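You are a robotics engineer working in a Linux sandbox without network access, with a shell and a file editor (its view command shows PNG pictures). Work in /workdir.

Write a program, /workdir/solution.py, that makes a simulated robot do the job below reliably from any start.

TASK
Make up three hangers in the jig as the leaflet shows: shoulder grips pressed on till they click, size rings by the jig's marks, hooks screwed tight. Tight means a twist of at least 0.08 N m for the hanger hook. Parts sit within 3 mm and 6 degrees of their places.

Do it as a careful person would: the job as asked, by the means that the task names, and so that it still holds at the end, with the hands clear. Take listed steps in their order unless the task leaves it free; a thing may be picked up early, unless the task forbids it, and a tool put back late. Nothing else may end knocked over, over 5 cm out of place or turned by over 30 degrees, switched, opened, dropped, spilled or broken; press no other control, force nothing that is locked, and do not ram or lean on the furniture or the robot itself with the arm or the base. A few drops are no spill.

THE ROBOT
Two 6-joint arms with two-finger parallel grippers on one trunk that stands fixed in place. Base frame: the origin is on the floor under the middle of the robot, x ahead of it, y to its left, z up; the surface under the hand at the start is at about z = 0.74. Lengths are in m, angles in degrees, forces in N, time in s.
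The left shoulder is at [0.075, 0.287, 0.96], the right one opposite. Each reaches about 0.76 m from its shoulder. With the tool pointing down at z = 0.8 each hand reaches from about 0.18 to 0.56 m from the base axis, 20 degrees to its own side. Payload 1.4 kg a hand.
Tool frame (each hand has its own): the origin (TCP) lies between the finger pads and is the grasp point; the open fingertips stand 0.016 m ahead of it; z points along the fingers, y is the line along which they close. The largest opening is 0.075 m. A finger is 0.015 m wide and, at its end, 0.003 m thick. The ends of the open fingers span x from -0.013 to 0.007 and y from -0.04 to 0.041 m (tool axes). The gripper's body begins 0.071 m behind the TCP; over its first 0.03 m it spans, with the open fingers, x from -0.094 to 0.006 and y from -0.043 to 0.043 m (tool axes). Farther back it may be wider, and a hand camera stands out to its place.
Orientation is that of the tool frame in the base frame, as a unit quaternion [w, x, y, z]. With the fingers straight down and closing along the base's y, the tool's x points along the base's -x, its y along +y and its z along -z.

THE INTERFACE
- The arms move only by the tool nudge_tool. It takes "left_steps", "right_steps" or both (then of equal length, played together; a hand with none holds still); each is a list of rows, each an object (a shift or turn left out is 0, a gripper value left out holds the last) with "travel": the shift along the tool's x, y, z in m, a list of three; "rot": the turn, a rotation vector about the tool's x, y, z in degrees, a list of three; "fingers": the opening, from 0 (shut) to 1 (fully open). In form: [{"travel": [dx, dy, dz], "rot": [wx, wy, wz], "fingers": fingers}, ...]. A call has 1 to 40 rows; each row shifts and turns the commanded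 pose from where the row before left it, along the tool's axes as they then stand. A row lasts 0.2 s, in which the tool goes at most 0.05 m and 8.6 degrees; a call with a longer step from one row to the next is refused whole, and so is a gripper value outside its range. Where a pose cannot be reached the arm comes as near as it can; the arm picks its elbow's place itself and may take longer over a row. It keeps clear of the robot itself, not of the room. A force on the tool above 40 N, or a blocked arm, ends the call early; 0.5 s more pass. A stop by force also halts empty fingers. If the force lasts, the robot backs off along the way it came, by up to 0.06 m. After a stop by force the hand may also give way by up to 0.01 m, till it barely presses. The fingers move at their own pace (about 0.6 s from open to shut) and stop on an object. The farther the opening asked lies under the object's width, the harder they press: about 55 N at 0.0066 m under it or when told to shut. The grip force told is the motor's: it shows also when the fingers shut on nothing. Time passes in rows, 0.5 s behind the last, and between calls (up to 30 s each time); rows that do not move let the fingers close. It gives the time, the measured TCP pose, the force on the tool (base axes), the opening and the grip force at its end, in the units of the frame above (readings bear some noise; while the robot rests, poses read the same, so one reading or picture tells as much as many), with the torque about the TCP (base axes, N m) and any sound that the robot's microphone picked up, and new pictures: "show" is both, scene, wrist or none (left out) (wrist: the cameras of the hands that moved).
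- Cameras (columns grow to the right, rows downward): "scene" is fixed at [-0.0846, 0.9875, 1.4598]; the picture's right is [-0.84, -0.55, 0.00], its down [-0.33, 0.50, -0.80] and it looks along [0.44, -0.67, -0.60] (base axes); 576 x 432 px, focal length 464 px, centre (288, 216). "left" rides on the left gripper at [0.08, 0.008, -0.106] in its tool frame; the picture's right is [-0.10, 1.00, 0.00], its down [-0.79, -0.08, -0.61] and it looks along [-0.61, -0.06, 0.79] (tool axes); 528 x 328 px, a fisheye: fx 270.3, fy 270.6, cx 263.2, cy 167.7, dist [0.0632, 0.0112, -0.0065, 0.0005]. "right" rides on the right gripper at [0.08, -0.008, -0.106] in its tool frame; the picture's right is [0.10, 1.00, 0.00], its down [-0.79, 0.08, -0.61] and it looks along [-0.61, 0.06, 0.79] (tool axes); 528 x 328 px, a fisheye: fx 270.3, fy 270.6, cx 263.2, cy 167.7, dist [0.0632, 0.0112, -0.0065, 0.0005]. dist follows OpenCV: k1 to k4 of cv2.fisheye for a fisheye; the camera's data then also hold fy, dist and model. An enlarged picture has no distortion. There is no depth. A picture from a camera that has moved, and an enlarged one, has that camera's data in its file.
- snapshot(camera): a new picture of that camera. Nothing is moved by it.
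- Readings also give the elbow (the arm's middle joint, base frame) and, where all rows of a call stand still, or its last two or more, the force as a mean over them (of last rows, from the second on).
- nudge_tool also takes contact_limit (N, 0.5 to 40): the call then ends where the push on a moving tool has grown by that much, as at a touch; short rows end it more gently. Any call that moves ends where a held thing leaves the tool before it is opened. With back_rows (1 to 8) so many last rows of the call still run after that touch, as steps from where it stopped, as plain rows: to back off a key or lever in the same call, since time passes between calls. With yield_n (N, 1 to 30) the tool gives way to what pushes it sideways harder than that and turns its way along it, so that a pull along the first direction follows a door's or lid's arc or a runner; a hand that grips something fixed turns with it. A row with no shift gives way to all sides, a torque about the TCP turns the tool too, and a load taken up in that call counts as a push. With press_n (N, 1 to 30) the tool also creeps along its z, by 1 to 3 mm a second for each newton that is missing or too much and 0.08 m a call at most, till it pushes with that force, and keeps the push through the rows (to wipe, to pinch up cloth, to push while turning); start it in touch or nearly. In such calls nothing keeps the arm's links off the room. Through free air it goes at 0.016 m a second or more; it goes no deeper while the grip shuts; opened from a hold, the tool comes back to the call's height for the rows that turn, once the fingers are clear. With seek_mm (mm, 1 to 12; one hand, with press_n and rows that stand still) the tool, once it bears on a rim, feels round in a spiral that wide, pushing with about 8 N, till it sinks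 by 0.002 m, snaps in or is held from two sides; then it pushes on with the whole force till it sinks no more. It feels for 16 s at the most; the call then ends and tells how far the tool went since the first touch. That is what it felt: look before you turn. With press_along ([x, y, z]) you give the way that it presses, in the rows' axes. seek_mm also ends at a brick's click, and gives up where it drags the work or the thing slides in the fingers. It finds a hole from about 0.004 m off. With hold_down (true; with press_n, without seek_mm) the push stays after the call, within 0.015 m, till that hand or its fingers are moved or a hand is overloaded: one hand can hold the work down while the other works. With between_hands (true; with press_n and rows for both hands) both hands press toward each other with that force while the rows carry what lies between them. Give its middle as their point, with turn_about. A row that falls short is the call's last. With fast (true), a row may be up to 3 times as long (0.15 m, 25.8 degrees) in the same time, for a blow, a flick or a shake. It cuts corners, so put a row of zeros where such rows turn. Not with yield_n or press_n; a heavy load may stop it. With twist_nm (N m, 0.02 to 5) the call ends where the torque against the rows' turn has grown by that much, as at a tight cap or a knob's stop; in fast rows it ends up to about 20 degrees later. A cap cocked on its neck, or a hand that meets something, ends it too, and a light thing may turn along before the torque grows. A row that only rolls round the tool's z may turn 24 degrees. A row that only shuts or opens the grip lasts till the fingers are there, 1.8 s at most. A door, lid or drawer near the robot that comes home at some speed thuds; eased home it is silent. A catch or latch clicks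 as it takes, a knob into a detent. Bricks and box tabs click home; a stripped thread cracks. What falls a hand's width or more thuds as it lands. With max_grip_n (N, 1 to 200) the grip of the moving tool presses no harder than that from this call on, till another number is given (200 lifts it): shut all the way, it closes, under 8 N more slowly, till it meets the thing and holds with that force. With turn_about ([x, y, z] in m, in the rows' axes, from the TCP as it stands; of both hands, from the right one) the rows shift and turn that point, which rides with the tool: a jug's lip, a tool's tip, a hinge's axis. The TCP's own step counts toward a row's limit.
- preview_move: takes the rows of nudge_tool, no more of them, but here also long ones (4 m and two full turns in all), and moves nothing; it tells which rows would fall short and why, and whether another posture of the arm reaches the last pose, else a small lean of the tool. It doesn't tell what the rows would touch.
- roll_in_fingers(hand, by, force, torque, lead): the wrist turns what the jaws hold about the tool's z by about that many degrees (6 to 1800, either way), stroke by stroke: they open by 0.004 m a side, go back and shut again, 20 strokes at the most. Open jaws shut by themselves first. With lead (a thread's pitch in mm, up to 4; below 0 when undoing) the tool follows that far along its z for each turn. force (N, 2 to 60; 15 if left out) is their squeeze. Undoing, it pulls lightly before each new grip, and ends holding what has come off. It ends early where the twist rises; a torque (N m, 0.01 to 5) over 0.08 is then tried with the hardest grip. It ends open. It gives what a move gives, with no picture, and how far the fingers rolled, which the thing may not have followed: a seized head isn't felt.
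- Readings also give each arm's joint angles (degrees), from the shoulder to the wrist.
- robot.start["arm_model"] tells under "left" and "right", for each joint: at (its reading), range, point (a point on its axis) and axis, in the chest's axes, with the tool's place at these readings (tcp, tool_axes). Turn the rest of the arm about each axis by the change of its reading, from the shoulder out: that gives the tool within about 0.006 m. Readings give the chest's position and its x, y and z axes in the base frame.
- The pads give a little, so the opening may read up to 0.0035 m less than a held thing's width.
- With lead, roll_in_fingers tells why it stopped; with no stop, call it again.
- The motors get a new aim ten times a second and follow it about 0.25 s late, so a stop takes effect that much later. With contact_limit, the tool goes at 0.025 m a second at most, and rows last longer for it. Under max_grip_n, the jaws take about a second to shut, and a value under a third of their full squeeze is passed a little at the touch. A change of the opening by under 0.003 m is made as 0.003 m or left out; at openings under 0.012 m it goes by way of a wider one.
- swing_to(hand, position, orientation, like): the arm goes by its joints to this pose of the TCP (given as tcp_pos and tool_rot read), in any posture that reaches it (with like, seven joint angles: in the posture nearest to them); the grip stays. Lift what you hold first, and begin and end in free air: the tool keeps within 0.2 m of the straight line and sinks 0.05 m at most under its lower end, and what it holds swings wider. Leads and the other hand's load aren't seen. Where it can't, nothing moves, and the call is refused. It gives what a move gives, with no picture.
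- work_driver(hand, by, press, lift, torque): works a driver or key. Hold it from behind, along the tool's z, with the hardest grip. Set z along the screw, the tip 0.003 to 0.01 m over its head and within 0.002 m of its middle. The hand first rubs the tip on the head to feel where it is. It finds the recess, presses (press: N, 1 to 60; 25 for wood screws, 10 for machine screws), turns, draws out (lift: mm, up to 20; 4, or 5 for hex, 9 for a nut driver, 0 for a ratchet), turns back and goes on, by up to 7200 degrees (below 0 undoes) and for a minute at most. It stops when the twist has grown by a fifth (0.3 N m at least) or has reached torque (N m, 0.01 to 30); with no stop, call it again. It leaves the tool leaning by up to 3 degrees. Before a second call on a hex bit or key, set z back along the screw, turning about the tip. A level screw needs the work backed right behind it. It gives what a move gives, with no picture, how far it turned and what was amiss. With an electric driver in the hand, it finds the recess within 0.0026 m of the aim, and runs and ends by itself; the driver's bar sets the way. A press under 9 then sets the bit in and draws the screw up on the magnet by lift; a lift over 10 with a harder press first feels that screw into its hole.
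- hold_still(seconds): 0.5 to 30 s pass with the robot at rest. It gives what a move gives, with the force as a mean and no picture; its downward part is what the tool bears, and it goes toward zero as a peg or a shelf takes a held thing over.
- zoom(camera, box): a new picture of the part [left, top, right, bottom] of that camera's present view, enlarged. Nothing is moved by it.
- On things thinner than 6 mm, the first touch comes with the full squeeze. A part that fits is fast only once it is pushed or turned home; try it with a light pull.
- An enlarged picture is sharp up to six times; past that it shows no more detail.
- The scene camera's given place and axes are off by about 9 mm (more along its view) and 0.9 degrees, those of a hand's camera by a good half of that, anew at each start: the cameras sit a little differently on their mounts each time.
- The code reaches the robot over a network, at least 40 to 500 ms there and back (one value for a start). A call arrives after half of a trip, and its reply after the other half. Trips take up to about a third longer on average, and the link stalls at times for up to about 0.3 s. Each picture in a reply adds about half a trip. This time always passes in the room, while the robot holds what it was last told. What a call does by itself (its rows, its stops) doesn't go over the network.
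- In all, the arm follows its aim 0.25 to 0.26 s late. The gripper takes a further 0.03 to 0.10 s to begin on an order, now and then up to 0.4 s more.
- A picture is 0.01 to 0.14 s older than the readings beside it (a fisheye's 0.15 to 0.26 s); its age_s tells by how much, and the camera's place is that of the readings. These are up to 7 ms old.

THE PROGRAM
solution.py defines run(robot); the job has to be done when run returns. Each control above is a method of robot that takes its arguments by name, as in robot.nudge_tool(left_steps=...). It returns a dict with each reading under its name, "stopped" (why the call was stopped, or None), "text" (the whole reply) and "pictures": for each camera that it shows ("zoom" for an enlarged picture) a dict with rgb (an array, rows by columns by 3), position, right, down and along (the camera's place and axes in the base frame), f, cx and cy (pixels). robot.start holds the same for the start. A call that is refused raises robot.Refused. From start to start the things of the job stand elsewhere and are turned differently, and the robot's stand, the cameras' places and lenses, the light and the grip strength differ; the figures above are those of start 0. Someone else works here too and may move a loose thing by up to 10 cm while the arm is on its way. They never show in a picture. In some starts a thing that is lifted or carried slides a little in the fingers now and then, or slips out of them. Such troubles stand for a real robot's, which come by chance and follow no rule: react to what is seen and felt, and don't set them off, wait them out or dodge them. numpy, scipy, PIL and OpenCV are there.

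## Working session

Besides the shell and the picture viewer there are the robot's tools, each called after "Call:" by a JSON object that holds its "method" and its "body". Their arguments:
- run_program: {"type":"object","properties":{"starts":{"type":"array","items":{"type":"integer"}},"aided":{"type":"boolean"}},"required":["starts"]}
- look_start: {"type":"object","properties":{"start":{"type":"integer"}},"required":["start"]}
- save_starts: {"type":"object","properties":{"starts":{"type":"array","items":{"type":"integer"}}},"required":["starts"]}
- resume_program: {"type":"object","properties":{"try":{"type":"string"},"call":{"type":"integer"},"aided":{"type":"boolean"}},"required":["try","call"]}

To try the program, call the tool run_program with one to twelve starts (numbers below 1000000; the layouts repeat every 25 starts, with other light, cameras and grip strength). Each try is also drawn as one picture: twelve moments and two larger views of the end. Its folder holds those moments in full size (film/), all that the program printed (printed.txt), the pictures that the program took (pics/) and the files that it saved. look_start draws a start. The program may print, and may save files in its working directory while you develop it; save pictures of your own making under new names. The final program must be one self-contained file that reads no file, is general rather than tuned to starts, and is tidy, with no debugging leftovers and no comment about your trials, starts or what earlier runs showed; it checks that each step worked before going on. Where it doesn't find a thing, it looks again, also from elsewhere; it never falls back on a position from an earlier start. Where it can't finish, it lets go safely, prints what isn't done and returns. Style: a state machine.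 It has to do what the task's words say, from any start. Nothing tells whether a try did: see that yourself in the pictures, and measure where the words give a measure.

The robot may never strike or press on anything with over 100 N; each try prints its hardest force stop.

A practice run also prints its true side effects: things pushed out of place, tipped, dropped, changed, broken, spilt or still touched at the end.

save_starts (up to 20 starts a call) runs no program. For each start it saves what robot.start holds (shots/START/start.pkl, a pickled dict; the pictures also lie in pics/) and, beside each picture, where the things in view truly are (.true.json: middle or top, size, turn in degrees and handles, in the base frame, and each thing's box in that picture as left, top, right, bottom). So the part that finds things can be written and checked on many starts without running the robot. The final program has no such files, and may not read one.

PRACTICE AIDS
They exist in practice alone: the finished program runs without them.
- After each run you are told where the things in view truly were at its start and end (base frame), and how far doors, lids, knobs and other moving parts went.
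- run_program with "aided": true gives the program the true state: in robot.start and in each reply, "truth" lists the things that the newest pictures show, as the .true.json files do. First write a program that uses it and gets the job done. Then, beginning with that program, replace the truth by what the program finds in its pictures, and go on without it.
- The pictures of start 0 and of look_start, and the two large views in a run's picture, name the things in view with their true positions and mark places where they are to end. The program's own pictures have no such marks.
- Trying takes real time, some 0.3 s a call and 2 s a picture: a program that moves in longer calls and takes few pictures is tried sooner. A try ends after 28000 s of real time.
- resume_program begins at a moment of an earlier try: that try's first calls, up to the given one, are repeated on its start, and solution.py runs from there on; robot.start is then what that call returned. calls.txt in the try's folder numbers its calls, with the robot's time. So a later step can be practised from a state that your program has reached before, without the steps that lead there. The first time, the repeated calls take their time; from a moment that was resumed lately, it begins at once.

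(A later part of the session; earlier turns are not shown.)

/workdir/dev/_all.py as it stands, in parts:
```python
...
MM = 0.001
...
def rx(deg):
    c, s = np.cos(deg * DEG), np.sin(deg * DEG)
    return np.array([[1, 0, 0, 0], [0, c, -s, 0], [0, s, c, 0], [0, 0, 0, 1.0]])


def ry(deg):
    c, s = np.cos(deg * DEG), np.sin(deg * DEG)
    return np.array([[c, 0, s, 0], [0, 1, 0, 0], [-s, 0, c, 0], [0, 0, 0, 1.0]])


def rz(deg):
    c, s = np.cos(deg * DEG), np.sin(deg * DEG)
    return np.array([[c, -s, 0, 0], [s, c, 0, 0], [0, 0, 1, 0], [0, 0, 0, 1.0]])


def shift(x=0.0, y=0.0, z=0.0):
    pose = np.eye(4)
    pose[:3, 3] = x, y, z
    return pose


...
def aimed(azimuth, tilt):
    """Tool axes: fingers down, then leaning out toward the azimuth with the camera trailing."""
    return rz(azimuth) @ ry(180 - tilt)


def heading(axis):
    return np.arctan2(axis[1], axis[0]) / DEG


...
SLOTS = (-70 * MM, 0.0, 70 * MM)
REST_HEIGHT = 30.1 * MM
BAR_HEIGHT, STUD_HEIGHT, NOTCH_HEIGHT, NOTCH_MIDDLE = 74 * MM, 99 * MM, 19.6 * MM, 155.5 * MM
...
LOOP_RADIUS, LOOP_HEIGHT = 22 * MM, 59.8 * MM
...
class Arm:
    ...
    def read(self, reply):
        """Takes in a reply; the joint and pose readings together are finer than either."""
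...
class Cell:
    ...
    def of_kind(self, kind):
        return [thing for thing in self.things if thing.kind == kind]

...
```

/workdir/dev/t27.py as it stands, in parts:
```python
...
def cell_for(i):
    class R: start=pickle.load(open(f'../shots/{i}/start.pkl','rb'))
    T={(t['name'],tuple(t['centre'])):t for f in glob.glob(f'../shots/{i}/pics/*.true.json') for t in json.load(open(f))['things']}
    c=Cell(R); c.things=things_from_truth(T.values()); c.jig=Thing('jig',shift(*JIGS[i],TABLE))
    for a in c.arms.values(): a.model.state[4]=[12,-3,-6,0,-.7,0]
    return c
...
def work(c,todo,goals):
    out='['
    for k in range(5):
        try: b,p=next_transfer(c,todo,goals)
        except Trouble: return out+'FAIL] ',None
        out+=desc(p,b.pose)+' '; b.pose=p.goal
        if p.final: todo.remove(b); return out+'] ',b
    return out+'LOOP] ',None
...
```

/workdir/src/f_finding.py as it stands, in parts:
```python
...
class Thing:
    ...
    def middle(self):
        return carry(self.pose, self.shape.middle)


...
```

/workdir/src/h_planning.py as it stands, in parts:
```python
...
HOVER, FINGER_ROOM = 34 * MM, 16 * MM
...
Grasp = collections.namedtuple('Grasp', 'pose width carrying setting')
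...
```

```bash
cd /workdir && cat src/f_finding.py src/g_cell.py
```

```text
# ---------------------------------------------------------------- finding things on the table

SHAPES = {'jig': JIG, 'bar': BAR, 'grip': GRIP, 'ring': RING, 'hook': HOOK, 'holder': HOLDER}
BAR_LYING = shift(0.0495, 0, 0.006) @ ry(-90)
# For each kind: its pose at rest on the table, the height of its top, the turns that differ, its colours.
RESTING = {'jig': (np.eye(4), 0.02, range(-12, 13, 4), ['pale']),
           'bar': (BAR_LYING, 0.009, range(0, 360, 4), ['brown']),
           'grip': (np.eye(4), 0.012, range(0, 180, 15), ['pale']),
           'ring': (np.eye(4), 0.009, [0], ['yellow', 'green', 'red']),
           'holder': (np.eye(4), 0.011, range(0, 180, 5), ['pale'])}
CELL = 3 * MM


class Thing:
    def __init__(self, kind, pose, colour=None):
        self.kind, self.shape, self.pose, self.colour = kind, SHAPES[kind], pose, colour

    @property
    def middle(self):
        return carry(self.pose, self.shape.middle)


def hand_mask(view, screen):
    """The pixels that the hand covers."""
    shape, pose = screen
    mask = np.zeros(view.rgb.shape[:2], np.uint8)
    for solid in shape.solids:
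        corners = carry(pose, solid.corners)
        pixels = view.project(np.vstack([corners] + [(corners + corner) / 2 for corner in corners]))
        cv2.fillConvexPoly(mask, cv2.convexHull(pixels.clip(-3000, 3000).astype(np.int32)), 1)
    return cv2.dilate(mask, np.ones((5, 5))) > 0


def colour_masks(view, reference):
    """Which pixels have which colour, judged against the log colour of the bare table."""
    red, green, blue = np.moveaxis(np.log(view.smooth + 6) - reference, 2, 0)
    return {'pale': (blue - red > 0.11) & (abs(red - green) < 0.35) & (green > -0.8),
            'brown': (red - green > 0.08) & (red - green < 0.65) & (green < -0.35),
            'yellow': (blue - green < -0.35) & (abs(red - green) < 0.3) & (green > -0.6),
            'green': red - green < -0.45,
            'red': red - green > 0.65}


def table_colour(view, covered):
    pixels = np.log(view.smooth[~covered][::7] + 6)
    pixels = pixels[pixels[:, 1] > np.percentile(pixels[:, 1], 80) - 0.4]
    warmth = pixels[:, 0] - pixels[:, 2]
    return np.median(pixels[abs(warmth - np.percentile(warmth, 75)) < 0.05], axis=0)


@functools.lru_cache(maxsize=None)
def footprint(kind, turn):
    """A thing seen from above, as a filter that scores 1 for a perfect match."""
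    shape, pose = SHAPES[kind], rz(turn) @ RESTING[kind][0]
    half = int(shape.radius / CELL) + 8
    inside = np.zeros((2 * half + 1, 2 * half + 1), np.uint8)
    for solid in shape.solids:
        cells = carry(pose, solid.corners)[:, 1::-1] / CELL + half
        cv2.fillConvexPoly(inside, cv2.convexHull((cells * 16).astype(np.int32)), 1, shift=4)
    border = cv2.dilate(inside, np.ones((11, 11))) - cv2.dilate(inside, np.ones((3, 3)))
    return (inside / inside.sum() - border / border.sum()).astype(np.float32)


def resting_doubt(pose, spread=2 * MM, turn=2):
    """Covariance, in a thing's axes, of a shift (m) over the table and a turn (degrees) on it."""
    to_thing = np.kron(np.eye(2), pose[:3, :3].T)
    return to_thing @ np.diag(np.array([spread, spread, 0.5 * MM, 0.5 * DEG, 0.5 * DEG, turn * DEG]) ** 2) @ to_thing.T


def resting_guesses(view, screen, kind, low, high, most):
    """Poses and colours of what looks like this kind of thing between two corners on the table."""
    rest, height, turns, colours = RESTING[kind]
    pad = SHAPES[kind].radius + 0.02
    grid = np.stack(np.meshgrid(*(np.arange(a - pad, b + pad, CELL) for a, b in zip(low, high)), [TABLE + height],
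                                indexing='ij'), -1)[:, :, 0]
    pixels, covered = view.project(grid), hand_mask(view, screen)
    seen = view.inside(pixels) & (view.sample(pixels, covered.astype(np.float32)) < 0.5)
    masks, guesses = colour_masks(view, table_colour(view, covered)), []
    allowed = ((grid[..., :2] >= low) & (grid[..., :2] <= high)).all(-1)
    for colour in colours:
        level = np.where(seen, view.sample(pixels, masks[colour].astype(np.float32)) - 0.5, 0).astype(np.float32)
        scores = np.array([cv2.filter2D(level, -1, footprint(kind, turn), borderType=cv2.BORDER_CONSTANT)
                           for turn in turns])
        best = np.where(allowed, scores.max(0), 0)
        for _ in range(most):
            cell = np.unravel_index(best.argmax(), best.shape)
            if best[cell] < 0.35:
                break
            guesses.append((shift(*grid[cell][:2], TABLE) @ rz(turns[scores[:, *cell].argmax()]) @ rest, colour))
            best[np.linalg.norm(grid - grid[cell], axis=2) < min(SHAPES[kind].radius, 0.04) + 0.004] = 0
    return guesses


# ---------------------------------------------------------------- the work place, and ways through it

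LEAFLET = box_shape(215, 360, -220, 230, 0, 275)
TRUNK = Shape([block(-200, 150, -480, 480, 780, 915), block(-20, 130, -380, 380, 915, 1010)])
HOLD_DOUBT = np.array([1.5, 0.5, 1.5, 1, 3, 2])
WAY_MARGIN = 22 * MM


def lifted(arm, q, height):
    """A posture above this one, drawn in toward the shoulder if the arm is too short for it."""
    tool = arm.model.tool(q)
    inward = unit(np.r_[(arm_base(arm.hand) - tool[:3, 3])[:2], 0])
    for back in (0, 0.03, 0.06):
        above = arm.model.rough_joints(shift(*inward * back) @ raised(tool, height))
        if np.isfinite(strain(above)):
            return above
    return q - [0, height / 0.009, 0, 0, 0, 0]


class Cell:
    """Both arms and all that is known of the things around them."""

    def __init__(self, robot):
        self.robot, self.arms = robot, {hand: Arm(robot, hand) for hand in SIDE}
        self.jig, self.things = None, []

    def of_kind(self, kind):
        return [thing for thing in self.things if thing.kind == kind]

    def other(self, arm):
        return self.arms['left' if arm.hand == 'right' else 'right']

    def obstacles(self, ignore=()):
        fixed = [] if self.jig is None else [(JIG, self.jig.pose), (LEAFLET, self.jig.pose)]
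        return fixed + [(thing.shape, thing.pose) for thing in self.things if thing not in ignore]

    def screens(self, arm, ignore=()):
        """What may hide a thing from this arm's camera."""
        load = [] if arm.load is None or arm.load in ignore else [(arm.load.shape, arm.tool @ arm.hold)]
        others = [(thing.shape, thing.pose) for thing in [self.jig] + self.things
                  if thing is not None and thing not in ignore and thing is not arm.load]
        return [arm.screen(), self.other(arm).screen()] + load + others

    def clearance(self, arm, q, gap, ignore=(), with_load=True, floor=True, most=0.03):
        """How far the arm, its hand and its load stay from everything at these joint readings."""
        links, trunk = arm.model.links(q), (TRUNK, arm.model.base_error())
        moving = [(hand_shape(round(gap / MM)), links[-1])]
        if arm.load is not None and with_load:
            moving.append((arm.load.shape, links[-1] @ arm.hold))
        obstacles = self.obstacles((*ignore, arm.load)) + [trunk]
        if with_load:
            obstacles += self.other(arm).body()
        least = min(separation(*part, *obstacle, most) for part in moving for obstacle in obstacles)
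        if floor:
            least = min([least] + [carry(pose, shape.points)[:, 2].min() - TABLE for shape, pose in moving])
        joints = [link[:3, 3] for link in links[2:5]]
        limbs = np.vstack([np.linspace(a, b, 6) for a, b in zip(joints, joints[1:])])
        for shape, pose in obstacles + moving[1:]:
            least = min(least, shape.distance(carry(inverse(pose), limbs), most + 0.04) - 0.04)
        upper_arm = np.linspace(links[1][:3, 3], links[2][:3, 3], 8)
        for shape, pose in moving:
            least = min(least, shape.distance(carry(inverse(pose), upper_arm), most + 0.035) - 0.035)
        return least

    def _leg_is_free(self, arm, a, b, room_a, room_b):
        """Whether the straight way between two postures keeps its distance, or gains it from a tight end."""
        count = int(abs(b - a).max() / 2.5) + 2
        for k in sorted(range(1, count), key=lambda k: -(k & -k)):
            need = min(WAY_MARGIN, room_a + (k - 1) * 2 * MM, room_b + (count - k - 1) * 2 * MM) - 1.5 * MM
            if self.clearance(arm, a + (b - a) * k / count, arm.gap) < need:
                return False
        return True

    def _way(self, arm, goal, samples):
        """The shortest free way through postures that lie above and about the straight one, or None."""
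        random = np.random.default_rng(samples)
        nodes = [arm.q, goal] + [lifted(arm, q, height) for q in (arm.q, goal) for height in (0.025, 0.05, 0.1, 0.16)]
        for _ in range(samples):
            blend = arm.q + (goal - arm.q) * np.clip(random.uniform(-0.2, 1.2) + random.normal(0, 0.2, 6), 0, 1)
            nodes.append(lifted(arm, blend, random.uniform(0, 0.22)) + random.normal(0, samples / 20, 6))
        nodes = np.clip(nodes, JOINT_LOW + 2, JOINT_HIGH - 2)
        nodes[:2] = arm.q, goal
        rooms = np.array([self.clearance(arm, q, arm.gap) for q in nodes])
        usable = (rooms > np.where(np.arange(len(nodes)) < 10, min(rooms[:2]) - MM, WAY_MARGIN))
        lengths = np.linalg.norm((nodes[:, None] - nodes) * [1, 1.5, 1, 0.5, 0.5, 0.4], axis=2) + 3
        lengths, free = np.where(np.outer(usable, usable), lengths, np.inf), set()
        for _ in range(3 * samples + 30):
            before, route = dijkstra(lengths, indices=1, return_predecessors=True)[1], [0]
            if before[0] < 0:
                break
            while route[-1] != 1:
                route.append(before[route[-1]])
            for leg in zip(route, route[1:]):
                if leg not in free and not self._leg_is_free(arm, *nodes[[*leg]], *rooms[[*leg]]):
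                    lengths[leg] = lengths[leg[::-1]] = np.inf
                    break
                free.add(leg)
            else:
                return list(nodes[route[1:]])
        return None

    def travel(self, arm, goal):
        """Takes the arm to these joint readings by a free way."""
        if not np.isfinite(goal).all():
            raise Trouble(f'the {arm.hand} arm cannot reach that far')
        if not arm.synced:
            arm.sync()
        path = self._way(arm, goal, 0) or self._way(arm, goal, 60) or self._way(arm, goal, 250)
        if not path:
            raise Trouble(f'no free way for the {arm.hand} arm')
        if arm.move(path, 1.0 if arm.load is None else 0.6)['stopped']:
            raise Trouble(f'the {arm.hand} arm was stopped on its way: {arm.reply["stopped"]}')
        if abs(arm.q - goal).max() > 2.5:
            arm.synced = False
            raise Trouble(f'the {arm.hand} arm did not arrive')

    def vantage(self, arm, point, distance, steep=25, turn=0):
        """Joint readings that show a point well, seen about `steep` degrees off the vertical."""
        radial = heading(point - arm_base(arm.hand))
        poses, costs = [], []
        for azimuth, slant, far in itertools.product(range(-60, 61, 15), range(-10, 71, 10), (0.85, 1, 1.2, 1.5)):
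            eye = aimed(radial + azimuth, slant)
            camera = aimed(radial + azimuth, slant - 23) @ arm.camera
            camera[:3, 3] = point - eye[:3, 2] * distance * far
            poses.append(camera @ inverse(arm.camera))
            costs.append(((azimuth - turn) / 45) ** 2 + ((slant - steep) / 25) ** 2 + 8 * np.log(far) ** 2)
        joints = arm.model.rough_joints(np.array(poses))
        costs = np.array(costs) + strain(joints)
        for k in np.argsort(costs)[:40]:
            if np.isfinite(costs[k]) and self.clearance(arm, joints[k], arm.gap) > 0.025:
                return joints[k]
        return None

    def side_vantage(self, arm, points, across):
        """Joint readings from which these points are in sight, seen at an angle to a level direction; or None."""
        middle, poses, costs = points.mean(0), [], []
        for azimuth, dip, far, aside, under in itertools.product(range(0, 360, 12), (12, 22, 32), (0.2, 0.26, 0.33, 0.42),
                                                                 (-25, 0, 25), (0, 25)):
            camera = aimed(azimuth + aside, 90 - dip - 23 - under) @ arm.camera
            camera[:3, 3] = middle - aimed(azimuth, 90 - dip)[:3, 2] * far
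            poses.append(camera @ inverse(arm.camera))
            costs.append(far / (abs(np.sin((azimuth - heading(across)) * DEG)) + 0.01) / 0.1 + dip / 30
                         + abs(aside) / 80 + under / 80)
        joints = arm.model.rough_joints(np.array(poses))
        costs, screens = np.array(costs) + strain(joints), self.screens(arm)[2:] + self.other(arm).body()
        for k in np.argsort(costs)[:300]:
            eye = (poses[k] @ arm.camera)[:3, 3]
            if np.isfinite(costs[k]) and not any(shape.hides(*(carry(inverse(pose), p) for p in (eye, points)), 0).any()
                                                 for shape, pose in screens):
                if self.clearance(arm, joints[k], arm.gap, most=0.06) > 0.05:
                    return joints[k]
        return None

    def view_from_afar(self, arm, point, distance, steep=25, turn=0):
        """Moves the camera to a vantage of the point; tells whether there is one."""
        q = self.vantage(arm, point, distance, steep, turn)
        if q is not None:
            self.travel(arm, q)
            arm.relax()
        return q is not None

    def sight(self, arm, thing, doubt, point=None, radius=0.045, view=None):
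        """Finds a thing near where it is thought to be, and corrects the arm's calibration by it."""
        view = view or arm.look(thing.middle if point is None else point, radius)
        total = arm.model.doubt(arm.q, arm.trend, thing.pose) + doubt
        fit = search_fit(thing.shape, view, thing.pose, total, self.screens(arm, [thing]))
        NOTE('sight', thing, view, fit)
        if fit.support < 0.5 or fit.count < 30:
            return False
        seen = inverse(arm.tool) @ fit.pose
        arm.model.learn(arm.q, arm.trend, thing.pose, fit, doubt)
        view.pose = arm.tool @ arm.camera
        if thing is not self.jig:
            thing.pose = arm.tool @ seen
        return True

    def register(self, arm, radius=0.2):
        """Corrects the arm's calibration by a look at the jig; tells whether the jig was seen."""
        return self.sight(arm, self.jig, np.zeros((6, 6)), radius=radius)

    def sight_load(self, arm, view=None):
        """Finds how the load sits in the fingers."""
        thing = arm.load
        thing.pose = arm.tool @ arm.hold
        view = view or arm.look(arm.tool[:3, 3], 0.1 if thing.kind == 'bar' else 0.045)
        to_thing = step_map(inverse(arm.hold))
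        doubt = to_thing @ np.diag((HOLD_DOUBT * MM_DEG) ** 2) @ to_thing.T
        fit = search_fit(thing.shape, view, thing.pose, doubt, self.screens(arm, [thing]))
        NOTE('load', thing, view, fit)
        if fit.support < 0.5 or fit.count < 30:
            return False
        thing.pose, arm.hold = fit.pose, inverse(arm.tool) @ fit.pose
        return True
```

```bash
cd /workdir && cat src/h_planning.py src/i_handling.py dev/h.py dev/x3.py dev/x4.py build.py
```

```text
# ---------------------------------------------------------------- choosing arm and grasp

FINGER_TIP = np.array([(6.7, 0, 16), (-2.4, 0, 16), (-11.8, 0, 7.5), (-19.1, 0, -2.2), (7.3, 0, -12)]) * MM
HOVER, FINGER_ROOM = 34 * MM, 16 * MM
# A tool pose in the thing's frame, the width between the pads, and how unwelcome the grasp is
# for carrying the thing and for setting it in its place.
Grasp = collections.namedtuple('Grasp', 'pose width carrying setting')


def pinch(azimuth, tilt, tip_height):
    """A tool pose whose fingertips end at this height, with their pads about the z axis."""
    pose = aimed(0, tilt)
    pad = carry(pose, [1.5 * MM, 0, 11 * MM])
    return rz(azimuth) @ shift(-pad[0], 0, tip_height - carry(pose, FINGER_TIP)[:, 2].min()) @ pose


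def stud_pinch(azimuth, tilt):
    """A grasp of a lying bar's stud, with the fingers just clear of the wood. In the bar's frame."""
    pose = pinch(azimuth, tilt, 1.2 * MM)
    tip = carry(pose, FINGER_TIP)
    low = np.vstack([np.linspace(a, b, 20) for a, b in itertools.combinations(tip, 2)])
    nearest = low[low[:, 2] < 13 * MM, 0].max()
    return inverse(BAR_LYING) @ shift(BAR_LYING[0, 3] - BAR_HEIGHT - 3.5 * MM - nearest) @ pose


def wood_pinch(y, z, slope, tilt):
    """A grasp across a lying bar at (y, z) in mm, leaning along the wood's slope. In the bar's frame."""
    middle = carry(BAR_LYING, np.array([0, y, z]) * MM)
    return inverse(BAR_LYING) @ shift(*middle[:2]) @ pinch(90 + slope, tilt, 2 * MM)


GRASPS = {
    'bar': [Grasp(stud_pinch(azimuth, tilt), 5 * MM, (tilt / 60) ** 2, ((tilt + 32) / 18) ** 2)
            for azimuth in (0, 180) for tilt in (-32, -26, -20, -10, 0, 15, 30)] +
           [Grasp(pinch(azimuth, tilt, BAR_HEIGHT + 4 * MM), 5 * MM, (tilt / 70) ** 2, 0.0)
            for azimuth in range(0, 360, 30) for tilt in (0, 15, 30, 45)] +
           [Grasp(wood_pinch(side * y, z, side * slope + turn, tilt), width * MM, (tilt / 60) ** 2 + y / 200, np.inf)
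            for y, z, slope, width in ((45, 48.5, -23, 26), (105, 23, -23, 23.5), (155, 9.5, 0, 19))
            for side in (-1, 1) for turn in (0, 180) for tilt in (0, 18, 36)],
    'grip': [Grasp(pinch(azimuth, tilt, 9.5 * MM), 32 * MM, (tilt / 60) ** 2, (tilt / 60) ** 2)
             for azimuth in (0, 180) for tilt in range(-20, 50, 6)],
    'ring': [Grasp(pinch(azimuth, tilt, 3 * MM), 19.5 * MM, (tilt / 60) ** 2, (tilt / 60) ** 2)
             for azimuth in range(0, 360, 20) for tilt in range(-18, 46, 9)],
}
# How a thing may wait on the table between two grasps, with how unwelcome that is.
STANCES = {'bar': [(BAR_LYING, 0.0), (np.eye(4), 0.3)], 'grip': [(np.eye(4), 0.0)], 'ring': [(np.eye(4), 0.0)]}
REGRASP_COST = 1.0
Transfer = collections.namedtuple('Transfer', 'arm grasp goal final')


def free_spots(cell, thing, margin=16 * MM):
    """Poses in which the thing could wait on the table, clear of all else, and their costs."""
    low, size, step = np.array([-0.245, -0.62]), np.array([0.5, 1.26]), 4 * MM
    free = np.pad(np.ones((size / step).astype(int) - 2, np.uint8), 1)
    for shape, pose in cell.obstacles([thing]):
        for solid in shape.solids:
            cells = (carry(inverse(cell.jig.pose) @ pose, solid.corners)[:, :2] - low) / step
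            cv2.fillConvexPoly(free, cv2.convexHull(cells[:, ::-1].round().astype(np.int32)), 0)
    room = cv2.distanceTransform(free, cv2.DIST_L2, 3) * step
    places = np.mgrid[-0.21:0.2:0.03, -0.57:0.58:0.03].reshape(2, -1).T
    spots, costs = [], []
    for (stance, cost), turn in itertools.product(STANCES[thing.kind], range(0, 360, 15)):
        pose = rz(turn) @ stance
        cells = ((places[:, None] + carry(pose, thing.shape.points[::7])[:, :2] - low) / step).round().astype(int)
        cells = cells.clip(0, np.array(free.shape) - 1)
        for place, least in zip(places, room[cells[..., 0], cells[..., 1]].min(1)):
            if least > margin:
                spots.append(cell.jig.pose @ shift(*place) @ pose)
                costs.append(cost + 0.3 * margin / least)
    return spots, costs


def grasp_costs(arm, kind, poses):
    """Strain of each grasp (columns) of a thing at each pose (rows); infinite where the table is in the way."""
    tools = np.array(poses)[:, None] @ np.array([grasp.pose for grasp in GRASPS[kind]])
    corners = hand_shape(40).corners
    corners = corners[ConvexHull(corners).vertices]
    heights = tools[..., 2, :3] @ corners.T + tools[..., 2, 3:] - np.where(corners[:, 2] < -0.03, 6 * MM, -3 * MM)
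    costs = np.maximum(*(strain(arm.model.rough_joints(raised(tools, height))) for height in (0, HOVER)))
    return np.where(heights.min(-1) > TABLE, costs, np.inf)


def hand_is_free(cell, arm, grasp, thing, pose, margin=3 * MM):
    return all(cell.clearance(arm, arm.model.rough_joints(raised(pose @ grasp.pose, height)),
                              grasp.width + FINGER_ROOM, [thing], False, False) > margin for height in (0, HOVER))


def cheapest_route(costs, carrying, setting, waiting, goal_count):
    """The best chain of up to three (pose, grasp, pose) links from the first pose to one of the next `goal_count`."""
    at_pose, steps, best = np.r_[0.0, np.full(len(costs) - 1, np.inf)], [], (np.inf, [])
    for _ in range(3):
        taking = at_pose[:, None] + costs
        leaving = taking.min(0) + carrying + costs
        ending = leaving[1:1 + goal_count] + setting
        steps.append((taking.argmin(0), leaving.argmin(1)))
        if ending.min() < best[0]:
            goal, grasp = np.unravel_index(ending.argmin(), ending.shape)
            links = [(steps[-1][0][grasp], grasp, goal + 1)]
            for origins, grasps in steps[-2::-1]:
                grasp = grasps[links[0][0]]
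                links.insert(0, (origins[grasp], grasp, links[0][0]))
            best = (ending.min(), links)
        at_pose = leaving.min(1) + waiting
    return best


def plan_route(cell, thing, goals, regrasp):
    """The cost and the transfers of the easiest way to bring a thing to one of the goals; none if there is no way."""
    spots, waiting = free_spots(cell, thing) if regrasp else ([], [])
    poses = [thing.pose] + goals + spots
    waiting = np.r_[[np.inf] * (1 + len(goals)), np.array(waiting) + REGRASP_COST]
    choices = list(itertools.product(cell.arms.values(), GRASPS[thing.kind]))
    carrying, setting = np.array([(grasp.carrying, grasp.setting) for _, grasp in choices]).T
    costs = np.hstack([grasp_costs(arm, thing.kind, poses) for arm in cell.arms.values()]).astype(np.float32)
    checked = set()
    for _ in range(400):
        cost, links = cheapest_route(costs, carrying, setting, waiting, len(goals))
        for pose, grasp in {(pose, grasp) for start, grasp, end in links for pose in (start, end)} - checked:
            checked.add((pose, grasp))
            if not hand_is_free(cell, *choices[grasp], thing, poses[pose]):
                costs[pose, grasp] = np.inf
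        if all(np.isfinite(costs[[start, end], grasp]).all() for start, grasp, end in links):
            return cost, [Transfer(*choices[grasp], poses[end], end <= len(goals)) for _, grasp, end in links]
    return np.inf, []


def next_transfer(cell, things, goals):
    """Which of these things to move next toward the goals, and how."""
    for regrasp in (False, True):
        routes = [(*plan_route(cell, thing, goals, regrasp), thing) for thing in things]
        cost, transfers, thing = min(routes, key=lambda route: route[0])
        if cost < 1.6 or (regrasp and transfers):
            return thing, transfers[0]
    raise Trouble('no arm can bring the part to its place')


# ---------------------------------------------------------------- taking and putting

COARSE = np.array([1.0, 1.0, 1.0, 1.0, 1.0, 1.0])


def take(cell, arm, thing, grasp):
    """Comes down on a thing by sight, grips it and lifts it."""
    arm.fingers(grasp.width + FINGER_ROOM)
    cell.travel(arm, arm.joints(raised(thing.pose @ grasp.pose, HOVER)))
    for height in (6 * MM, 0):
        arm.relax()
        radius = 0.1 if thing.kind == 'bar' else 0.045
        if not cell.sight(arm, thing, resting_doubt(thing.pose), (thing.pose @ grasp.pose)[:3, 3], radius):
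            raise Trouble(f'the {thing.kind} is not where it was')
        arm.glide(raised(thing.pose @ grasp.pose, height))
    arm.settle(thing.pose @ grasp.pose, COARSE)
    tool = arm.tool
    arm.fingers(0)
    arm.rest()
    NOTE('gripped', arm, thing)
    if abs(arm.gap - grasp.width + 1.5 * MM) > 3 * MM:
        raise Trouble(f'the fingers did not get the {thing.kind}')
    arm.load, arm.hold = thing, inverse(tool) @ thing.pose
    arm.glide(raised(arm.tool, HOVER))
    arm.relax()
    if not cell.sight_load(arm):
        raise Trouble(f'the {thing.kind} does not sit well in the fingers')


def let_go(arm):
    arm.load.pose = arm.tool @ arm.hold
    arm.load = None
    arm.fingers(arm.gap + FINGER_ROOM)
    arm.glide(raised(arm.tool, HOVER))
    arm.relax()


def put_down(cell, arm, goal):
    """Sets the load on the table."""
    thing = arm.load
    cell.travel(arm, arm.joints(raised(goal @ inverse(arm.hold), HOVER)))
    arm.relax()
    cell.sight_load(arm)
    arm.glide(raised(goal @ inverse(arm.hold), 5 * MM))
    arm.settle(raised(goal @ inverse(arm.hold), 4 * MM), COARSE)
    arm.glide(raised(goal @ inverse(arm.hold), -2 * MM))
    let_go(arm)
    thing.pose = goal
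    cell.sight(arm, thing, resting_doubt(goal), radius=0.1 if thing.kind == 'bar' else 0.045)


def slot_bar(cell, arm, goal):
    bar = arm.load
    cell.travel(arm, arm.joints(raised(goal @ inverse(arm.hold), HOVER)))
    arm.relax()
    cell.register(arm)
    cell.sight_load(arm)
    ok = arm.settle(raised(goal @ inverse(arm.hold), HOVER), np.array([1, 1, 3, 0.5, 1, 0.5]), arm.hold[:3, 3])
    NOTE('settled', arm, ok, goal)
    arm.glide(raised(goal @ inverse(arm.hold), -MM))
    NOTE('down', arm, ok, goal)
    let_go(arm)
    bar.pose = goal
    cell.sight(arm, bar, resting_doubt(goal), radius=0.1)
# dev harness (never part of the final program)
JIGS=[(.4457,.2187),(.596,.068),(.50,.32),(.45,.21),(.46,.20),(.55,.21),(.51,.21),(.455,.37),(.45,.30),(.59,.165),(.515,.215),(.52,.23)]
import os,json
DBG={'n':0,'loud':True}
def NOTE(tag,*a):
    if tag in('sight','load'):
        thing,view,fit=a; DBG['n']+=1; n=DBG['n']
        im=view.rgb[:,:,::-1].copy()
        P=carry(fit.pose,thing.shape.outline(carry(inverse(fit.pose),view.pose[:3,3]))[0]); P=P[unhidden(view,P,())]
        uv=np.round(view.project(P)).astype(int); im[uv[:,1],uv[:,0]]=(0,255,0)
        cv2.putText(im,f'{n} {tag} {thing.kind} {fit.support:.2f}',(4,16),0,.55,(0,255,255),2); cv2.imwrite(f'o{n:03d}.png',im)
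        pickle.dump((thing.kind,thing.pose,fit.pose,view.pose,view.focal,view.centre,view.dist,view.rgb),open(f'o{n:03d}.pkl','wb'))
        d=step_between(thing.pose,fit.pose); d=np.r_[thing.pose[:3,:3]@d[:3],thing.pose[:3,:3]@d[3:]]/MM_DEG
        if DBG['loud']: print(n,tag,thing.kind,f'{fit.support:.2f}/{fit.count}',' '.join(f'{x:.1f}' for x in d))
    elif tag=='gripped': print(' gap',round(a[0].gap/MM,1),end=' ')
    elif tag in('settled','down'):
        arm,ok,goal=a; print(' ',tag,ok,off(goal,arm.tool@arm.hold),arm.reply['stopped'])
    else: print(tag,*a)
def off(a,b): return ' '.join(f'{x:.1f}' for x in step_between(a,b)/MM_DEG)
def save(cell,name):
    r=cell.robot; cell.robot=None
    for a in cell.arms.values(): a.robot=None
    st={'jig':cell.jig.pose,'things':[(t.kind,t.pose,t.colour) for t in cell.things],'arms':{h:{**{k:v for k,v in vars(a).items() if k not in('model','lens','load','reply')},'m':vars(a.model),'lens':vars(a.lens),'load':cell.things.index(a.load) if a.load else None} for h,a in cell.arms.items()}}
    pickle.dump(st,open(name+'.pkl','wb')); cell.robot=r
    for a in cell.arms.values(): a.robot=r
    print('saved',name,'call',r.n)
def restore(robot,path):
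    st=pickle.load(open(path,'rb')); c=Cell.__new__(Cell); c.robot=robot; c.jig=Thing('jig',st['jig']); c.things=[Thing(*t) for t in st['things']]; c.arms={}
    for h,d in st['arms'].items():
        a=c.arms[h]=Arm.__new__(Arm); vars(a).update(d); a.robot=robot; a.model=Calibration(h); vars(a.model).update(d['m']); a.lens=View.__new__(View); vars(a.lens).update(d['lens'])
        a.load=None if d['load'] is None else c.things[d['load']]; a.reply={'clock':0}
    return c
def things_from_truth(T):
    out=[]
    for t in T:
        n=t['name']; x,y,z=t['centre']; yaw=t['yaw']
        if n=='hanger bar' and t['tilt']==90: out.append(Thing('bar',shift(x,y,TABLE)@rz(yaw+90)@BAR_LYING))
        if n=='shoulder grip': out.append(Thing('grip',shift(x,y,TABLE)@rz(yaw-90)))
        if 'ring' in n: out.append(Thing('ring',shift(x,y,TABLE),n.split()[0]))
        if n=='hook holder': out.append(Thing('holder',shift(x,y,TABLE)@rz(yaw+90)))
        if n=='hanger hook': out.append(Thing('hook',shift(x,y,TABLE+HOLDER_HEIGHT)@rz(yaw+180)))
    return out
def park(cell,arm): cell.travel(arm,PARKED)
def use(cell,arm):
    for o in cell.arms.values():
        if o is not arm and abs(o.q-PARKED).max()>5: park(cell,o)
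def startup(robot,layout):
    c=Cell(robot); c.things=things_from_truth(robot.start['truth']); c.jig=Thing('jig',shift(*JIGS[layout],TABLE))
    for a in c.arms.values(): print('cam',a.find_camera(a.lens),end=' '); a.sync(); a.move([PARKED])
    for a in c.arms.values():
        use(c,a)
        for d,steep,turn in((.4,30,0),(.3,55,25),(.27,25,-25),(.25,65,-15)):
            if c.view_from_afar(a,c.jig.middle,d,steep,turn): c.register(a)
    return c
def bring(c,todo,goals,final):
    while True:
        th,t=next_transfer(c,todo,goals); use(c,t.arm)
        print(th.kind,t.arm.hand,'final' if t.final else 'relay',f'tilt {angle_between((th.pose@t.grasp.pose)[:3,2],[0,0,-1]):.0f}>{angle_between((t.goal@t.grasp.pose)[:3,2],[0,0,-1]):.0f}')
        take(c,t.arm,th,t.grasp)
        if t.final: final(c,t.arm,t.goal); todo.remove(th); return th
        put_down(c,t.arm,t.goal)
class Counting:
    def __init__(s,robot,n=0): s.r,s.n,s.start,s.Refused=robot,n,robot.start,robot.Refused
    def __getattr__(s,name):
        def call(**k): out=getattr(s.r,name)(**k); s.n+=1; return out
        return call
def snap_test(cell,arm,goal):
    grip=arm.load; goal=raised(goal,-13*MM); touch=raised(goal,GRIP_LEG)
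    cell.travel(arm,arm.joints(raised(touch@inverse(arm.hold),22*MM))); arm.relax()
    cell.register(arm); cell.sight_load(arm)
    arm.glide(raised(touch@inverse(arm.hold),8*MM)); arm.relax(); cell.register(arm)
    P=arm.hold[:3,3]
    arm.line_up(touch@inverse(arm.hold),np.array([.4,.4,1,1.2,1.2,1.]),P)
    arm.lower(P,touch[2,3]-6*MM); print('lowered',off(goal,arm.tool@arm.hold),arm.force); arm.relax()
    cell.sight_load(arm); print('seen',off(goal,grip.pose))
    let_go(arm); grip.pose=raised(goal,4*MM)
    cell.sight(arm,grip,np.diag((np.array([1,1,3,3,3,2])*MM_DEG)**2)); print('released',off(goal,grip.pose))
    arm.fingers(0); arm.rest()
    tool=arm.tool; tip=FINGER_TIP[carry(tool,FINGER_TIP)[:,2].argmin()]; top=carry(goal,[0,0,GRIP_HEIGHT+.005])
    press=shift(*(top-carry(tool,tip)))@tool
    arm.glide(raised(press,8*MM)); arm.line_up(press,np.array([.7,1,1,3,3,3.]),tip); arm.lower(tip,top[2]-3*MM)
    q=arm.q.copy(); f0=arm.force
    for F in range(2,31,2):
        r=arm.drive([arm.pushing(arm.q,[0,0,-F],tip)],0.5,dwell=2)
        print(F,(carry(inverse(goal)@arm.tool,tip)/MM).round(1),arm.force-f0,r['stopped'],round(np.linalg.norm(forward(arm.aim,arm.hand)[:3,3]-forward(arm.q,arm.hand)[:3,3])/MM),{k:v for k,v in r.items() if 'sound' in k or 'hear' in k})
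        if 'click' in r['text'].lower(): print(r['text'][:300]); break
        if r['stopped']: break
    arm.relax(); arm.glide(raised(arm.tool,HOVER)); arm.fingers(.05); arm.relax(); grip.pose=goal
    cell.sight(arm,grip,np.diag((np.array([1,1,3,3,3,2])*MM_DEG)**2)); print('pressed',off(goal,grip.pose))
def run(robot):
    c=restore(Counting(robot,249),'/workdir/runs/010_start0/bars.pkl'); todo=c.of_kind('grip')
    for b in c.of_kind('bar'): b.pose=c.jig.pose@shift(round((b.pose[0,3]-c.jig.pose[0,3])/.07)*.07,0,REST_HEIGHT)
    for slot,side in((SLOTS[2],1),(SLOTS[1],-1)):
        bring(c,todo,[c.jig.pose@shift(slot,side*NOTCH_MIDDLE,REST_HEIGHT+NOTCH_HEIGHT+3*MM)@rz(a) for a in(0,180)],snap_test)
    save(c,'grips')
def relative(cell,eye_arm,arm,bar):
    """offset (load origin - stud tip) in one picture, and the ray"""
    tip=carry(bar.pose,[0,0,STUD_HEIGHT]); load=arm.load; load.pose=arm.tool@arm.hold
    view=eye_arm.look(tip-[0,0,.005],.05); pts=[]
    for th,P,d in((bar,[0,0,STUD_HEIGHT],[1.5,1.5,1.5,.3,.5,.3]),(load,[0,0,0],[1.5,1.5,1.5,2,2,.1 if load.kind=='ring' else 3])):
        fit=search_fit(th.shape,view,th.pose,np.diag((np.array(d)*MM_DEG)**2),cell.screens(eye_arm,[th])); NOTE('sight',th,view,fit)
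        pts.append(carry(fit.pose,P))
    eye=view.pose[:3,3]; r=[unit(p-eye) for p in pts]; dist=np.linalg.norm(pts[0]-eye)
    return pts[1]-pts[0],r[0],r[1],dist
def combine(obs,prior):
    A=np.eye(3)/(2*MM)**2; b=A@prior
    for d,r0,r1,dist in obs:
        W=(np.eye(3)-np.outer(r1,r1))/(.1*MM)**2; A=A+W; b=b+W@(dist*(r1-r0))
    return np.linalg.solve(A,b)
def ring_test(cell,arm,goal):
    bar=min(cell.of_kind('bar'),key=lambda b:abs(b.pose[0,3]-goal[0,3])); ring=arm.load; helper=cell.other(arm); touch=raised(goal,6*MM)
    cell.travel(arm,arm.joints(raised(touch@inverse(arm.hold),22*MM))); arm.relax()
    cell.register(arm); cell.sight_load(arm)
    arm.glide(raised(touch@inverse(arm.hold),6*MM)); arm.relax(); cell.register(arm)
    tip=touch[:3,3]; eye=(arm.tool@arm.camera)[:3,3]
    q=cell.side_vantage(helper,np.array([tip+[0,0,.002],tip+[0,0,.006]]),tip-eye); cell.travel(helper,q); helper.relax(); cell.register(helper)
    print('helper',(helper.tool@helper.camera)[:3,3]-tip,'own',eye-tip)
    P=arm.hold[:3,3]
    for k in range(3):
        obs=[relative(cell,e,arm,bar) for e in(arm,helper)]; here=carry(arm.tool,P); prior=here-tip
        d=combine(obs,prior); print('prior',prior/MM,'own',obs[0][0]/MM,'helper',obs[1][0]/MM,'both',d/MM)
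        touch[:3,3]=tip=here-d
        q=arm.landing(P,tip[2]); miss=carry(arm.model.tool(q,arm.trend),P)-tip
        if abs(miss).max()<.25*MM: break
        arm.line_up(touch@inverse(arm.hold),np.array([.15,.15,1,1.5,1.5,20.]),P)
    f0=arm.force
    arm.lower(P,tip[2]-6*MM); print('lowered',off(touch,arm.tool@arm.hold),arm.force-f0); arm.relax()
    obs=[relative(cell,e,arm,bar) for e in(arm,helper)]; print('both',combine(obs,carry(arm.tool,P)-tip)/MM)
    let_go(arm); ring.pose=raised(touch,BAR_HEIGHT-STUD_HEIGHT)
    g=ring.pose; cell.sight(arm,ring,np.diag((np.array([1,1,3,3,3,.1])*MM_DEG)**2)); print('released',off(g,ring.pose))
    park(cell,helper)
def run(robot):
    c=restore(Counting(robot,386),'/workdir/runs/012_start0/grips.pkl')
    for a in c.arms.values(): a.sync()
    for slot,col in zip(SLOTS[:0:-1],('red','green','yellow')):
        bring(c,[r for r in c.of_kind('ring') if r.colour==col],[c.jig.pose@shift(slot,0,REST_HEIGHT+STUD_HEIGHT-6*MM)@rz(a) for a in range(0,360,20)],ring_test)
    save(c,'rings')
import glob,sys
src=''.join(open(f).read() for f in sorted(glob.glob('/workdir/src/[a-y]_*.py')))
if len(sys.argv)>1: src+='\n\nimport pickle,time\nnp.set_printoptions(precision=2,suppress=True,linewidth=200)\n'+''.join(open(a).read() for a in sys.argv[1:])
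else: src+=open('/workdir/src/z_run.py').read()
compile(src,'solution.py','exec'); open('/workdir/solution.py','w').write(src)
```

View /workdir/start0/pics/000_scene.png

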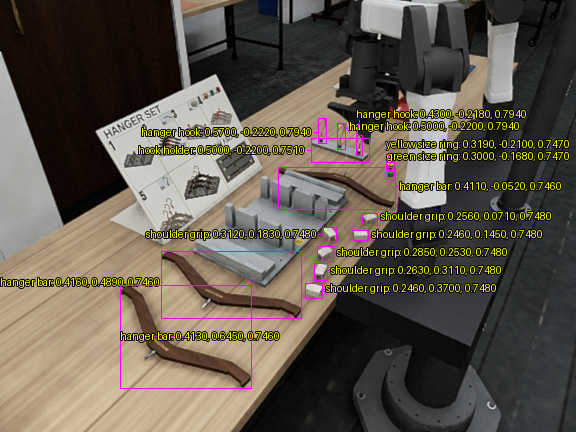

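```bash
cd /workdir && cat dev/lib.py dev/t27.py dev/t30.py dev/om.py dev/x5.py dev/x6.py; nproc; free -g | head -2
```

```text
import glob,json,pickle,sys,time
_src=''.join(open(f).read() for f in sorted(glob.glob('/workdir/src/[a-y]_*.py')))
exec(compile(_src,'/workdir/dev/_all.py','exec')); open('/workdir/dev/_all.py','w').write(_src)
from mont import mont
np.set_printoptions(precision=2,suppress=True,linewidth=200)
def rundir(run,start='*'): return sorted(glob.glob(f'/workdir/runs/{run:03d}_start{start}'))[0]
def loadpic(run,n,kind='*',start='*'):
    f=sorted(glob.glob(f'{rundir(run,start)}/pics/{n:03d}_{kind}.png'))[0]
    p=json.load(open(f[:-4]+'.json')); p['rgb']=cv2.imread(f)[:,:,::-1].copy(); return p
def overlay(view,items,s=1,screens=(),im=None,col=(0,255,0)):
    if im is None: im=cv2.resize(view.rgb[:,:,::-1],None,fx=s,fy=s,interpolation=cv2.INTER_CUBIC)
    for shape,pose in items:
        P=carry(pose,shape.outline(carry(inverse(pose),view.pose[:3,3]))[0]); P=P[unhidden(view,P,screens)]
        uv=np.round((view.project(P)+.5)*s-.5).astype(int); im[uv[:,1],uv[:,0]]=col
    return im
def wire(view,corners,im,s=1,col=(0,200,255)):
    H=ConvexHull(corners)
    for i,(tri,nb) in enumerate(zip(H.simplices,H.neighbors)):
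        for k in range(3):
            if H.equations[i,:3]@H.equations[nb[k],:3]<0.999:
                a,b=corners[np.delete(tri,k)]; uv=(view.project(a+(b-a)*np.linspace(0,1,12)[:,None])+.5)*s-.5
                cv2.polylines(im,[np.round(uv.clip(-5000,5000)).astype(np.int32)],False,col,1)
    return im
from lib import *
exec(open('truthcell.py').read())
JIGS=[(.4457,.2187),(.596,.068),(.50,.32),(.45,.21),(.46,.20),(.55,.21),(.51,.21),(.455,.37),(.45,.30),(.59,.165),(.515,.215),(.52,.23)]
def cell_for(i):
    class R: start=pickle.load(open(f'../shots/{i}/start.pkl','rb'))
    T={(t['name'],tuple(t['centre'])):t for f in glob.glob(f'../shots/{i}/pics/*.true.json') for t in json.load(open(f))['things']}
    c=Cell(R); c.things=things_from_truth(T.values()); c.jig=Thing('jig',shift(*JIGS[i],TABLE))
    for a in c.arms.values(): a.model.state[4]=[12,-3,-6,0,-.7,0]
    return c
def desc(p,start): 
    T=start@p.grasp.pose; G=p.goal@p.grasp.pose
    return f"{p.arm.hand[0]}{'W%d_'%(p.grasp.pose[1,3]*1000) if np.isinf(p.grasp.setting) else ''}{angle_between(T[:3,2],[0,0,-1]):.0f}>{angle_between(G[:3,2],[0,0,-1]):.0f}({strain(p.arm.joints(T)):.1f},{strain(p.arm.joints(G)):.1f})"
def work(c,todo,goals):
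    out='['
    for k in range(5):
        try: b,p=next_transfer(c,todo,goals)
        except Trouble: return out+'FAIL] ',None
        out+=desc(p,b.pose)+' '; b.pose=p.goal
        if p.final: todo.remove(b); return out+'] ',b
    return out+'LOOP] ',None
if __name__=='__main__':
  for i in map(int,sys.argv[1:]):
    c=cell_for(i); out=f'{i}:'; t0=time.time(); todo=c.of_kind('bar')
    for slot in SLOTS[::-1][:len(todo)]:
        out+=work(c,todo,[c.jig.pose@shift(slot,0,REST_HEIGHT)@rz(a) for a in(0,180)])[0]
    print(out,round(time.time()-t0,1),flush=True)
from t27 import *
for i in map(int,sys.argv[1:]):
    c=cell_for(i); out=f'{i}:'; t0=time.time(); bars=c.of_kind('bar')
    c.things=[t for t in c.things if t.kind!='bar']+[Thing('bar',c.jig.pose@shift(s,0,REST_HEIGHT)) for s in SLOTS]
    todo=c.of_kind('grip')
    for slot,side in list(itertools.product(SLOTS[::-1],(-1,1)))[:len(todo)]:
        o,b=work(c,todo,[c.jig.pose@shift(slot,side*NOTCH_MIDDLE,REST_HEIGHT+NOTCH_HEIGHT+3*MM)@rz(a) for a in(0,180)]); out+=o
        if b: b.pose=raised(b.pose,-13*MM)
    todo=c.of_kind('ring'); out+='\n   rings'
    for slot,col in zip(SLOTS[::-1],('red','green','yellow')):
        todo=[r for r in c.of_kind('ring') if r.colour==col]
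        if not todo: continue
        o,b=work(c,todo,[c.jig.pose@shift(slot,0,REST_HEIGHT+STUD_HEIGHT-6*MM)@rz(a) for a in range(0,360,20)]); out+=o
        if b: b.pose=raised(b.pose,-20*MM)
    print(out,round(time.time()-t0,1),flush=True)
# python3 dev/om.py RUN[:start] COLS SCALE n...  -> montage of overlay pictures
import sys,glob,cv2
from mont import mont
r=sys.argv[1].split(':'); run=sorted(glob.glob(f'/workdir/runs/{int(r[0]):03d}_start'+(r[1] if len(r)>1 else '*')))[0]
mont([cv2.imread(f'{run}/o{int(n):03d}.png') if n.isdigit() else cv2.imread(sorted(glob.glob(f'{run}/{n}*'))[0]) for n in sys.argv[4:]],int(sys.argv[2]),scale=float(sys.argv[3]))
def run(robot):
    c=restore(Counting(robot,386),'/workdir/runs/012_start0/grips.pkl')
    th,t=next_transfer(c,[r for r in c.of_kind('ring') if r.colour=='red'],[c.jig.pose@shift(SLOTS[2],0,REST_HEIGHT+STUD_HEIGHT-6*MM)@rz(a) for a in range(0,360,20)])
    use(c,t.arm); a=t.arm; print(a.q,a.aim)
    g=a.joints(raised(th.pose@t.grasp.pose,HOVER)); c.travel(a,g); print(g,a.aim,a.q,a.reply['text'])
    a.relax(); print(a.q); a.relax(); print(a.q); a.sync(); a.move([g]); print(a.q,a.reply['text'][:200])
def run(robot):
    c=restore(Counting(robot,512),'/workdir/runs/015_start0/rings.pkl'); DBG['loud']=False; out=[]
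    J=c.jig.pose; stud=carry(J,[0,0,.11]); grips={'left':carry(J,[.07,.155,.05]),'right':carry(J,[0,-.155,.05])}
    def shot(a,items,tag):
        vs=[a.look(p,r) for p,r in items]
        out.append(dict(tag=tag,hand=a.hand,tool=a.tool,gap=a.gap,cam=a.tool@a.camera,views=[(v.focal,v.centre,v.rgb) for v in vs]))
    for a in c.arms.values():
        use(c,a); a.fingers(.075)
        for d,steep,turn in((.2,20,0),(.2,70,0),(.22,50,-50),(.22,50,50),(.2,75,45),(.2,75,-45),(.3,5,0)):
            if c.view_from_afar(a,stud,d,steep,turn): c.register(a); shot(a,[(c.jig.middle,.2),(stud,.09),(stud,.03),(grips[a.hand],.04)],'jig')
        for d,steep,turn in((.17,70,40),(.17,70,-40),(.17,25,0)):
            if c.view_from_afar(a,grips[a.hand],d,steep,turn): c.register(a); shot(a,[(c.jig.middle,.2),(grips[a.hand],.09),(grips[a.hand],.035)],'jig')
    H=c.of_kind('holder')[0].pose; mid=carry(H,[0,0,.05])
    for a in (c.arms['right'],c.arms['left']):
        use(c,a)
        for d,steep,turn in((.2,70,0),(.2,70,-55),(.2,70,55),(.2,25,0),(.22,50,-30)):
            if c.view_from_afar(a,mid,d,steep,turn): shot(a,[(mid,.13),(mid,.05)],'hook')
    pickle.dump(out,open('shots.pkl','wb')); print(len(out)); save(c,'end')
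2
               total        used        free      shared  buff/cache   available
Mem:               3           0           3           0           0           3
```

```bash
cd /workdir && python3 - <<'E'
import re
p='src/h_planning.py'; s=open(p).read()
s=s.replace('''GRASPS = {
''','''def loop_span(azimuth, tilt, slope):
    """A grasp across a hook's whole loop, with the pads on a diameter that has this slope."""
    return shift(z=LOOP_HEIGHT) @ ry(-slope) @ aimed(azimuth, tilt) @ shift(*-PAD)


def loop_pinch(azimuth, tilt):
    """A grasp of a hook's wire from both faces of the loop, pointing at the loop's middle."""
    return shift(z=LOOP_HEIGHT) @ aimed(azimuth, tilt) @ shift(z=-LOOP_RADIUS) @ shift(*-PAD)


GRASPS = {
''')
s=s.replace('''for tilt in range(-18, 46, 9)],
}''','''for tilt in range(-18, 46, 9)],
    'hook': [Grasp(loop_span(azimuth, tilt, slope), 47.5 * MM, (tilt / 90) ** 2, (tilt / 70) ** 2)
             for azimuth in (-90, 90) for tilt in range(-10, 61, 10) for slope in (0, 20, 40)] +
            [Grasp(loop_pinch(azimuth, tilt), 3.5 * MM, (tilt / 90) ** 2, (tilt / 70) ** 2 + 0.3)
             for azimuth in (0, 180) for tilt in range(-10, 61, 10)],
}''')
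s=s.replace("'ring': [(np.eye(4), 0.0)]}","'ring': [(np.eye(4), 0.0)],\n           'hook': [(HOOK_LYING @ rz(turn), 0.0) for turn in (0, 180)]}")
s=s.replace("HOVER, FINGER_ROOM","PAD = np.array([-2, 0, 4]) * MM\nHOVER, FINGER_ROOM")
open(p,'w').write(s)
p='src/f_finding.py'; s=open(p).read()
s=s.replace("# For each kind","HOOK_LYING = shift(0, 0.035, 6.42 * MM) @ rx(94)\n# For each kind")
open(p,'w').write(s)
E
cat > dev/t36.py <<'E'
from t27 import *
for i in map(int,sys.argv[1:]):
    c=cell_for(i); out=f'{i}:'; t0=time.time()
    c.things=[t for t in c.things if t.kind in('hook','holder')]+[Thing('bar',c.jig.pose@shift(s,0,REST_HEIGHT)) for s in SLOTS]
    todo=c.of_kind('hook'); out+=str([(t.pose[:2,3].round(2).tolist(),round(heading(t.pose[:3,0]))) for t in todo])+'\n   '
    for slot in SLOTS[::-1][:len(todo)]:
        o,b=work(c,todo,[c.jig.pose@shift(slot,0,REST_HEIGHT+STUD_HEIGHT)@rz(a) for a in range(0,360,15)]); out+=o
    print(out,round(time.time()-t0,1),flush=True)
E
cd dev && timeout 550 python3 t36.py 0 1 2 3 4 5 6 7 8 9 10 11
```

```text
0:[([0.57, -0.22], 88), ([0.5, -0.22], 88), ([0.43, -0.22], 88)]
   [r61>61(0.0,0.0) ] [r44>44(0.1,0.0) ] [r40>40(0.1,0.0) ]  0.2
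1:[([0.65, -0.31], 89), ([0.58, -0.31], 89), ([0.51, -0.31], 89)]
   [r61>61(0.0,0.0) ] [r44>44(0.1,0.0) ] [r48>48(0.1,0.0) ]  0.1
2:[([0.7, -0.08], 94), ([0.63, -0.08], 94), ([0.56, -0.09], 94)]
   [l50>50(0.0,0.0) ] [l60>60(0.2,0.0) ] [r67>67(0.0,0.0) ]  0.1
3:[([0.55, -0.2], 121), ([0.49, -0.24], 121), ([0.43, -0.27], 121)]
   [r54>54(0.2,0.0) ] [r44>44(0.1,0.0) ] [r48>48(0.2,0.0) ]  0.2
4:[([0.57, -0.21], 92), ([0.5, -0.22], 92), ([0.43, -0.22], 92)]
   [r54>54(0.0,0.0) ] [r41>41(0.1,0.0) ] [r41>41(0.1,0.0) ]  0.2
5:[([0.69, -0.19], 93), ([0.62, -0.19], 93), ([0.55, -0.19], 93)]
   [FAIL] [r61>61(0.0,0.0) ] [r48>48(0.0,0.0) ]  19.1
6:[([0.62, -0.22], 85), ([0.56, -0.21], 85), ([0.49, -0.2], 85)]
   [l60>60(0.1,0.0) ] [r54>54(0.0,0.0) ] [r44>44(0.0,0.0) ]  0.1
7:[([0.6, -0.02], 90), ([0.53, -0.02], 90), ([0.46, -0.02], 90)]
   [l20>20(0.0,0.0) ] [l30>30(0.0,0.0) ] [l40>40(0.0,0.0) ]  0.2
8:[([0.67, -0.12], 85), ([0.6, -0.11], 85), ([0.53, -0.11], 85)]
   [l40>40(0.0,0.0) ] [r67>67(0.0,0.0) ] [r54>54(0.0,0.0) ]  0.1
9:[([0.64, -0.24], 92), ([0.57, -0.24], 92), ([0.5, -0.25], 92)]
   [l60>60(0.1,0.0) ] [r61>61(0.0,0.0) ] [r44>44(0.1,0.0) ]  18.2
10:[([0.66, -0.17], 119), ([0.59, -0.2], 119), ([0.53, -0.24], 119)]
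   [l60>60(0.0,0.0) ] [r54>54(0.2,0.0) ] [r53>53(0.0,0.0) ]  0.1
11:[([0.72, -0.17], 110), ([0.65, -0.2], 110), ([0.58, -0.22], 110)]
   [FAIL] [r61>61(0.1,0.0) ] [r48>48(0.1,0.0) ]  20.6
```

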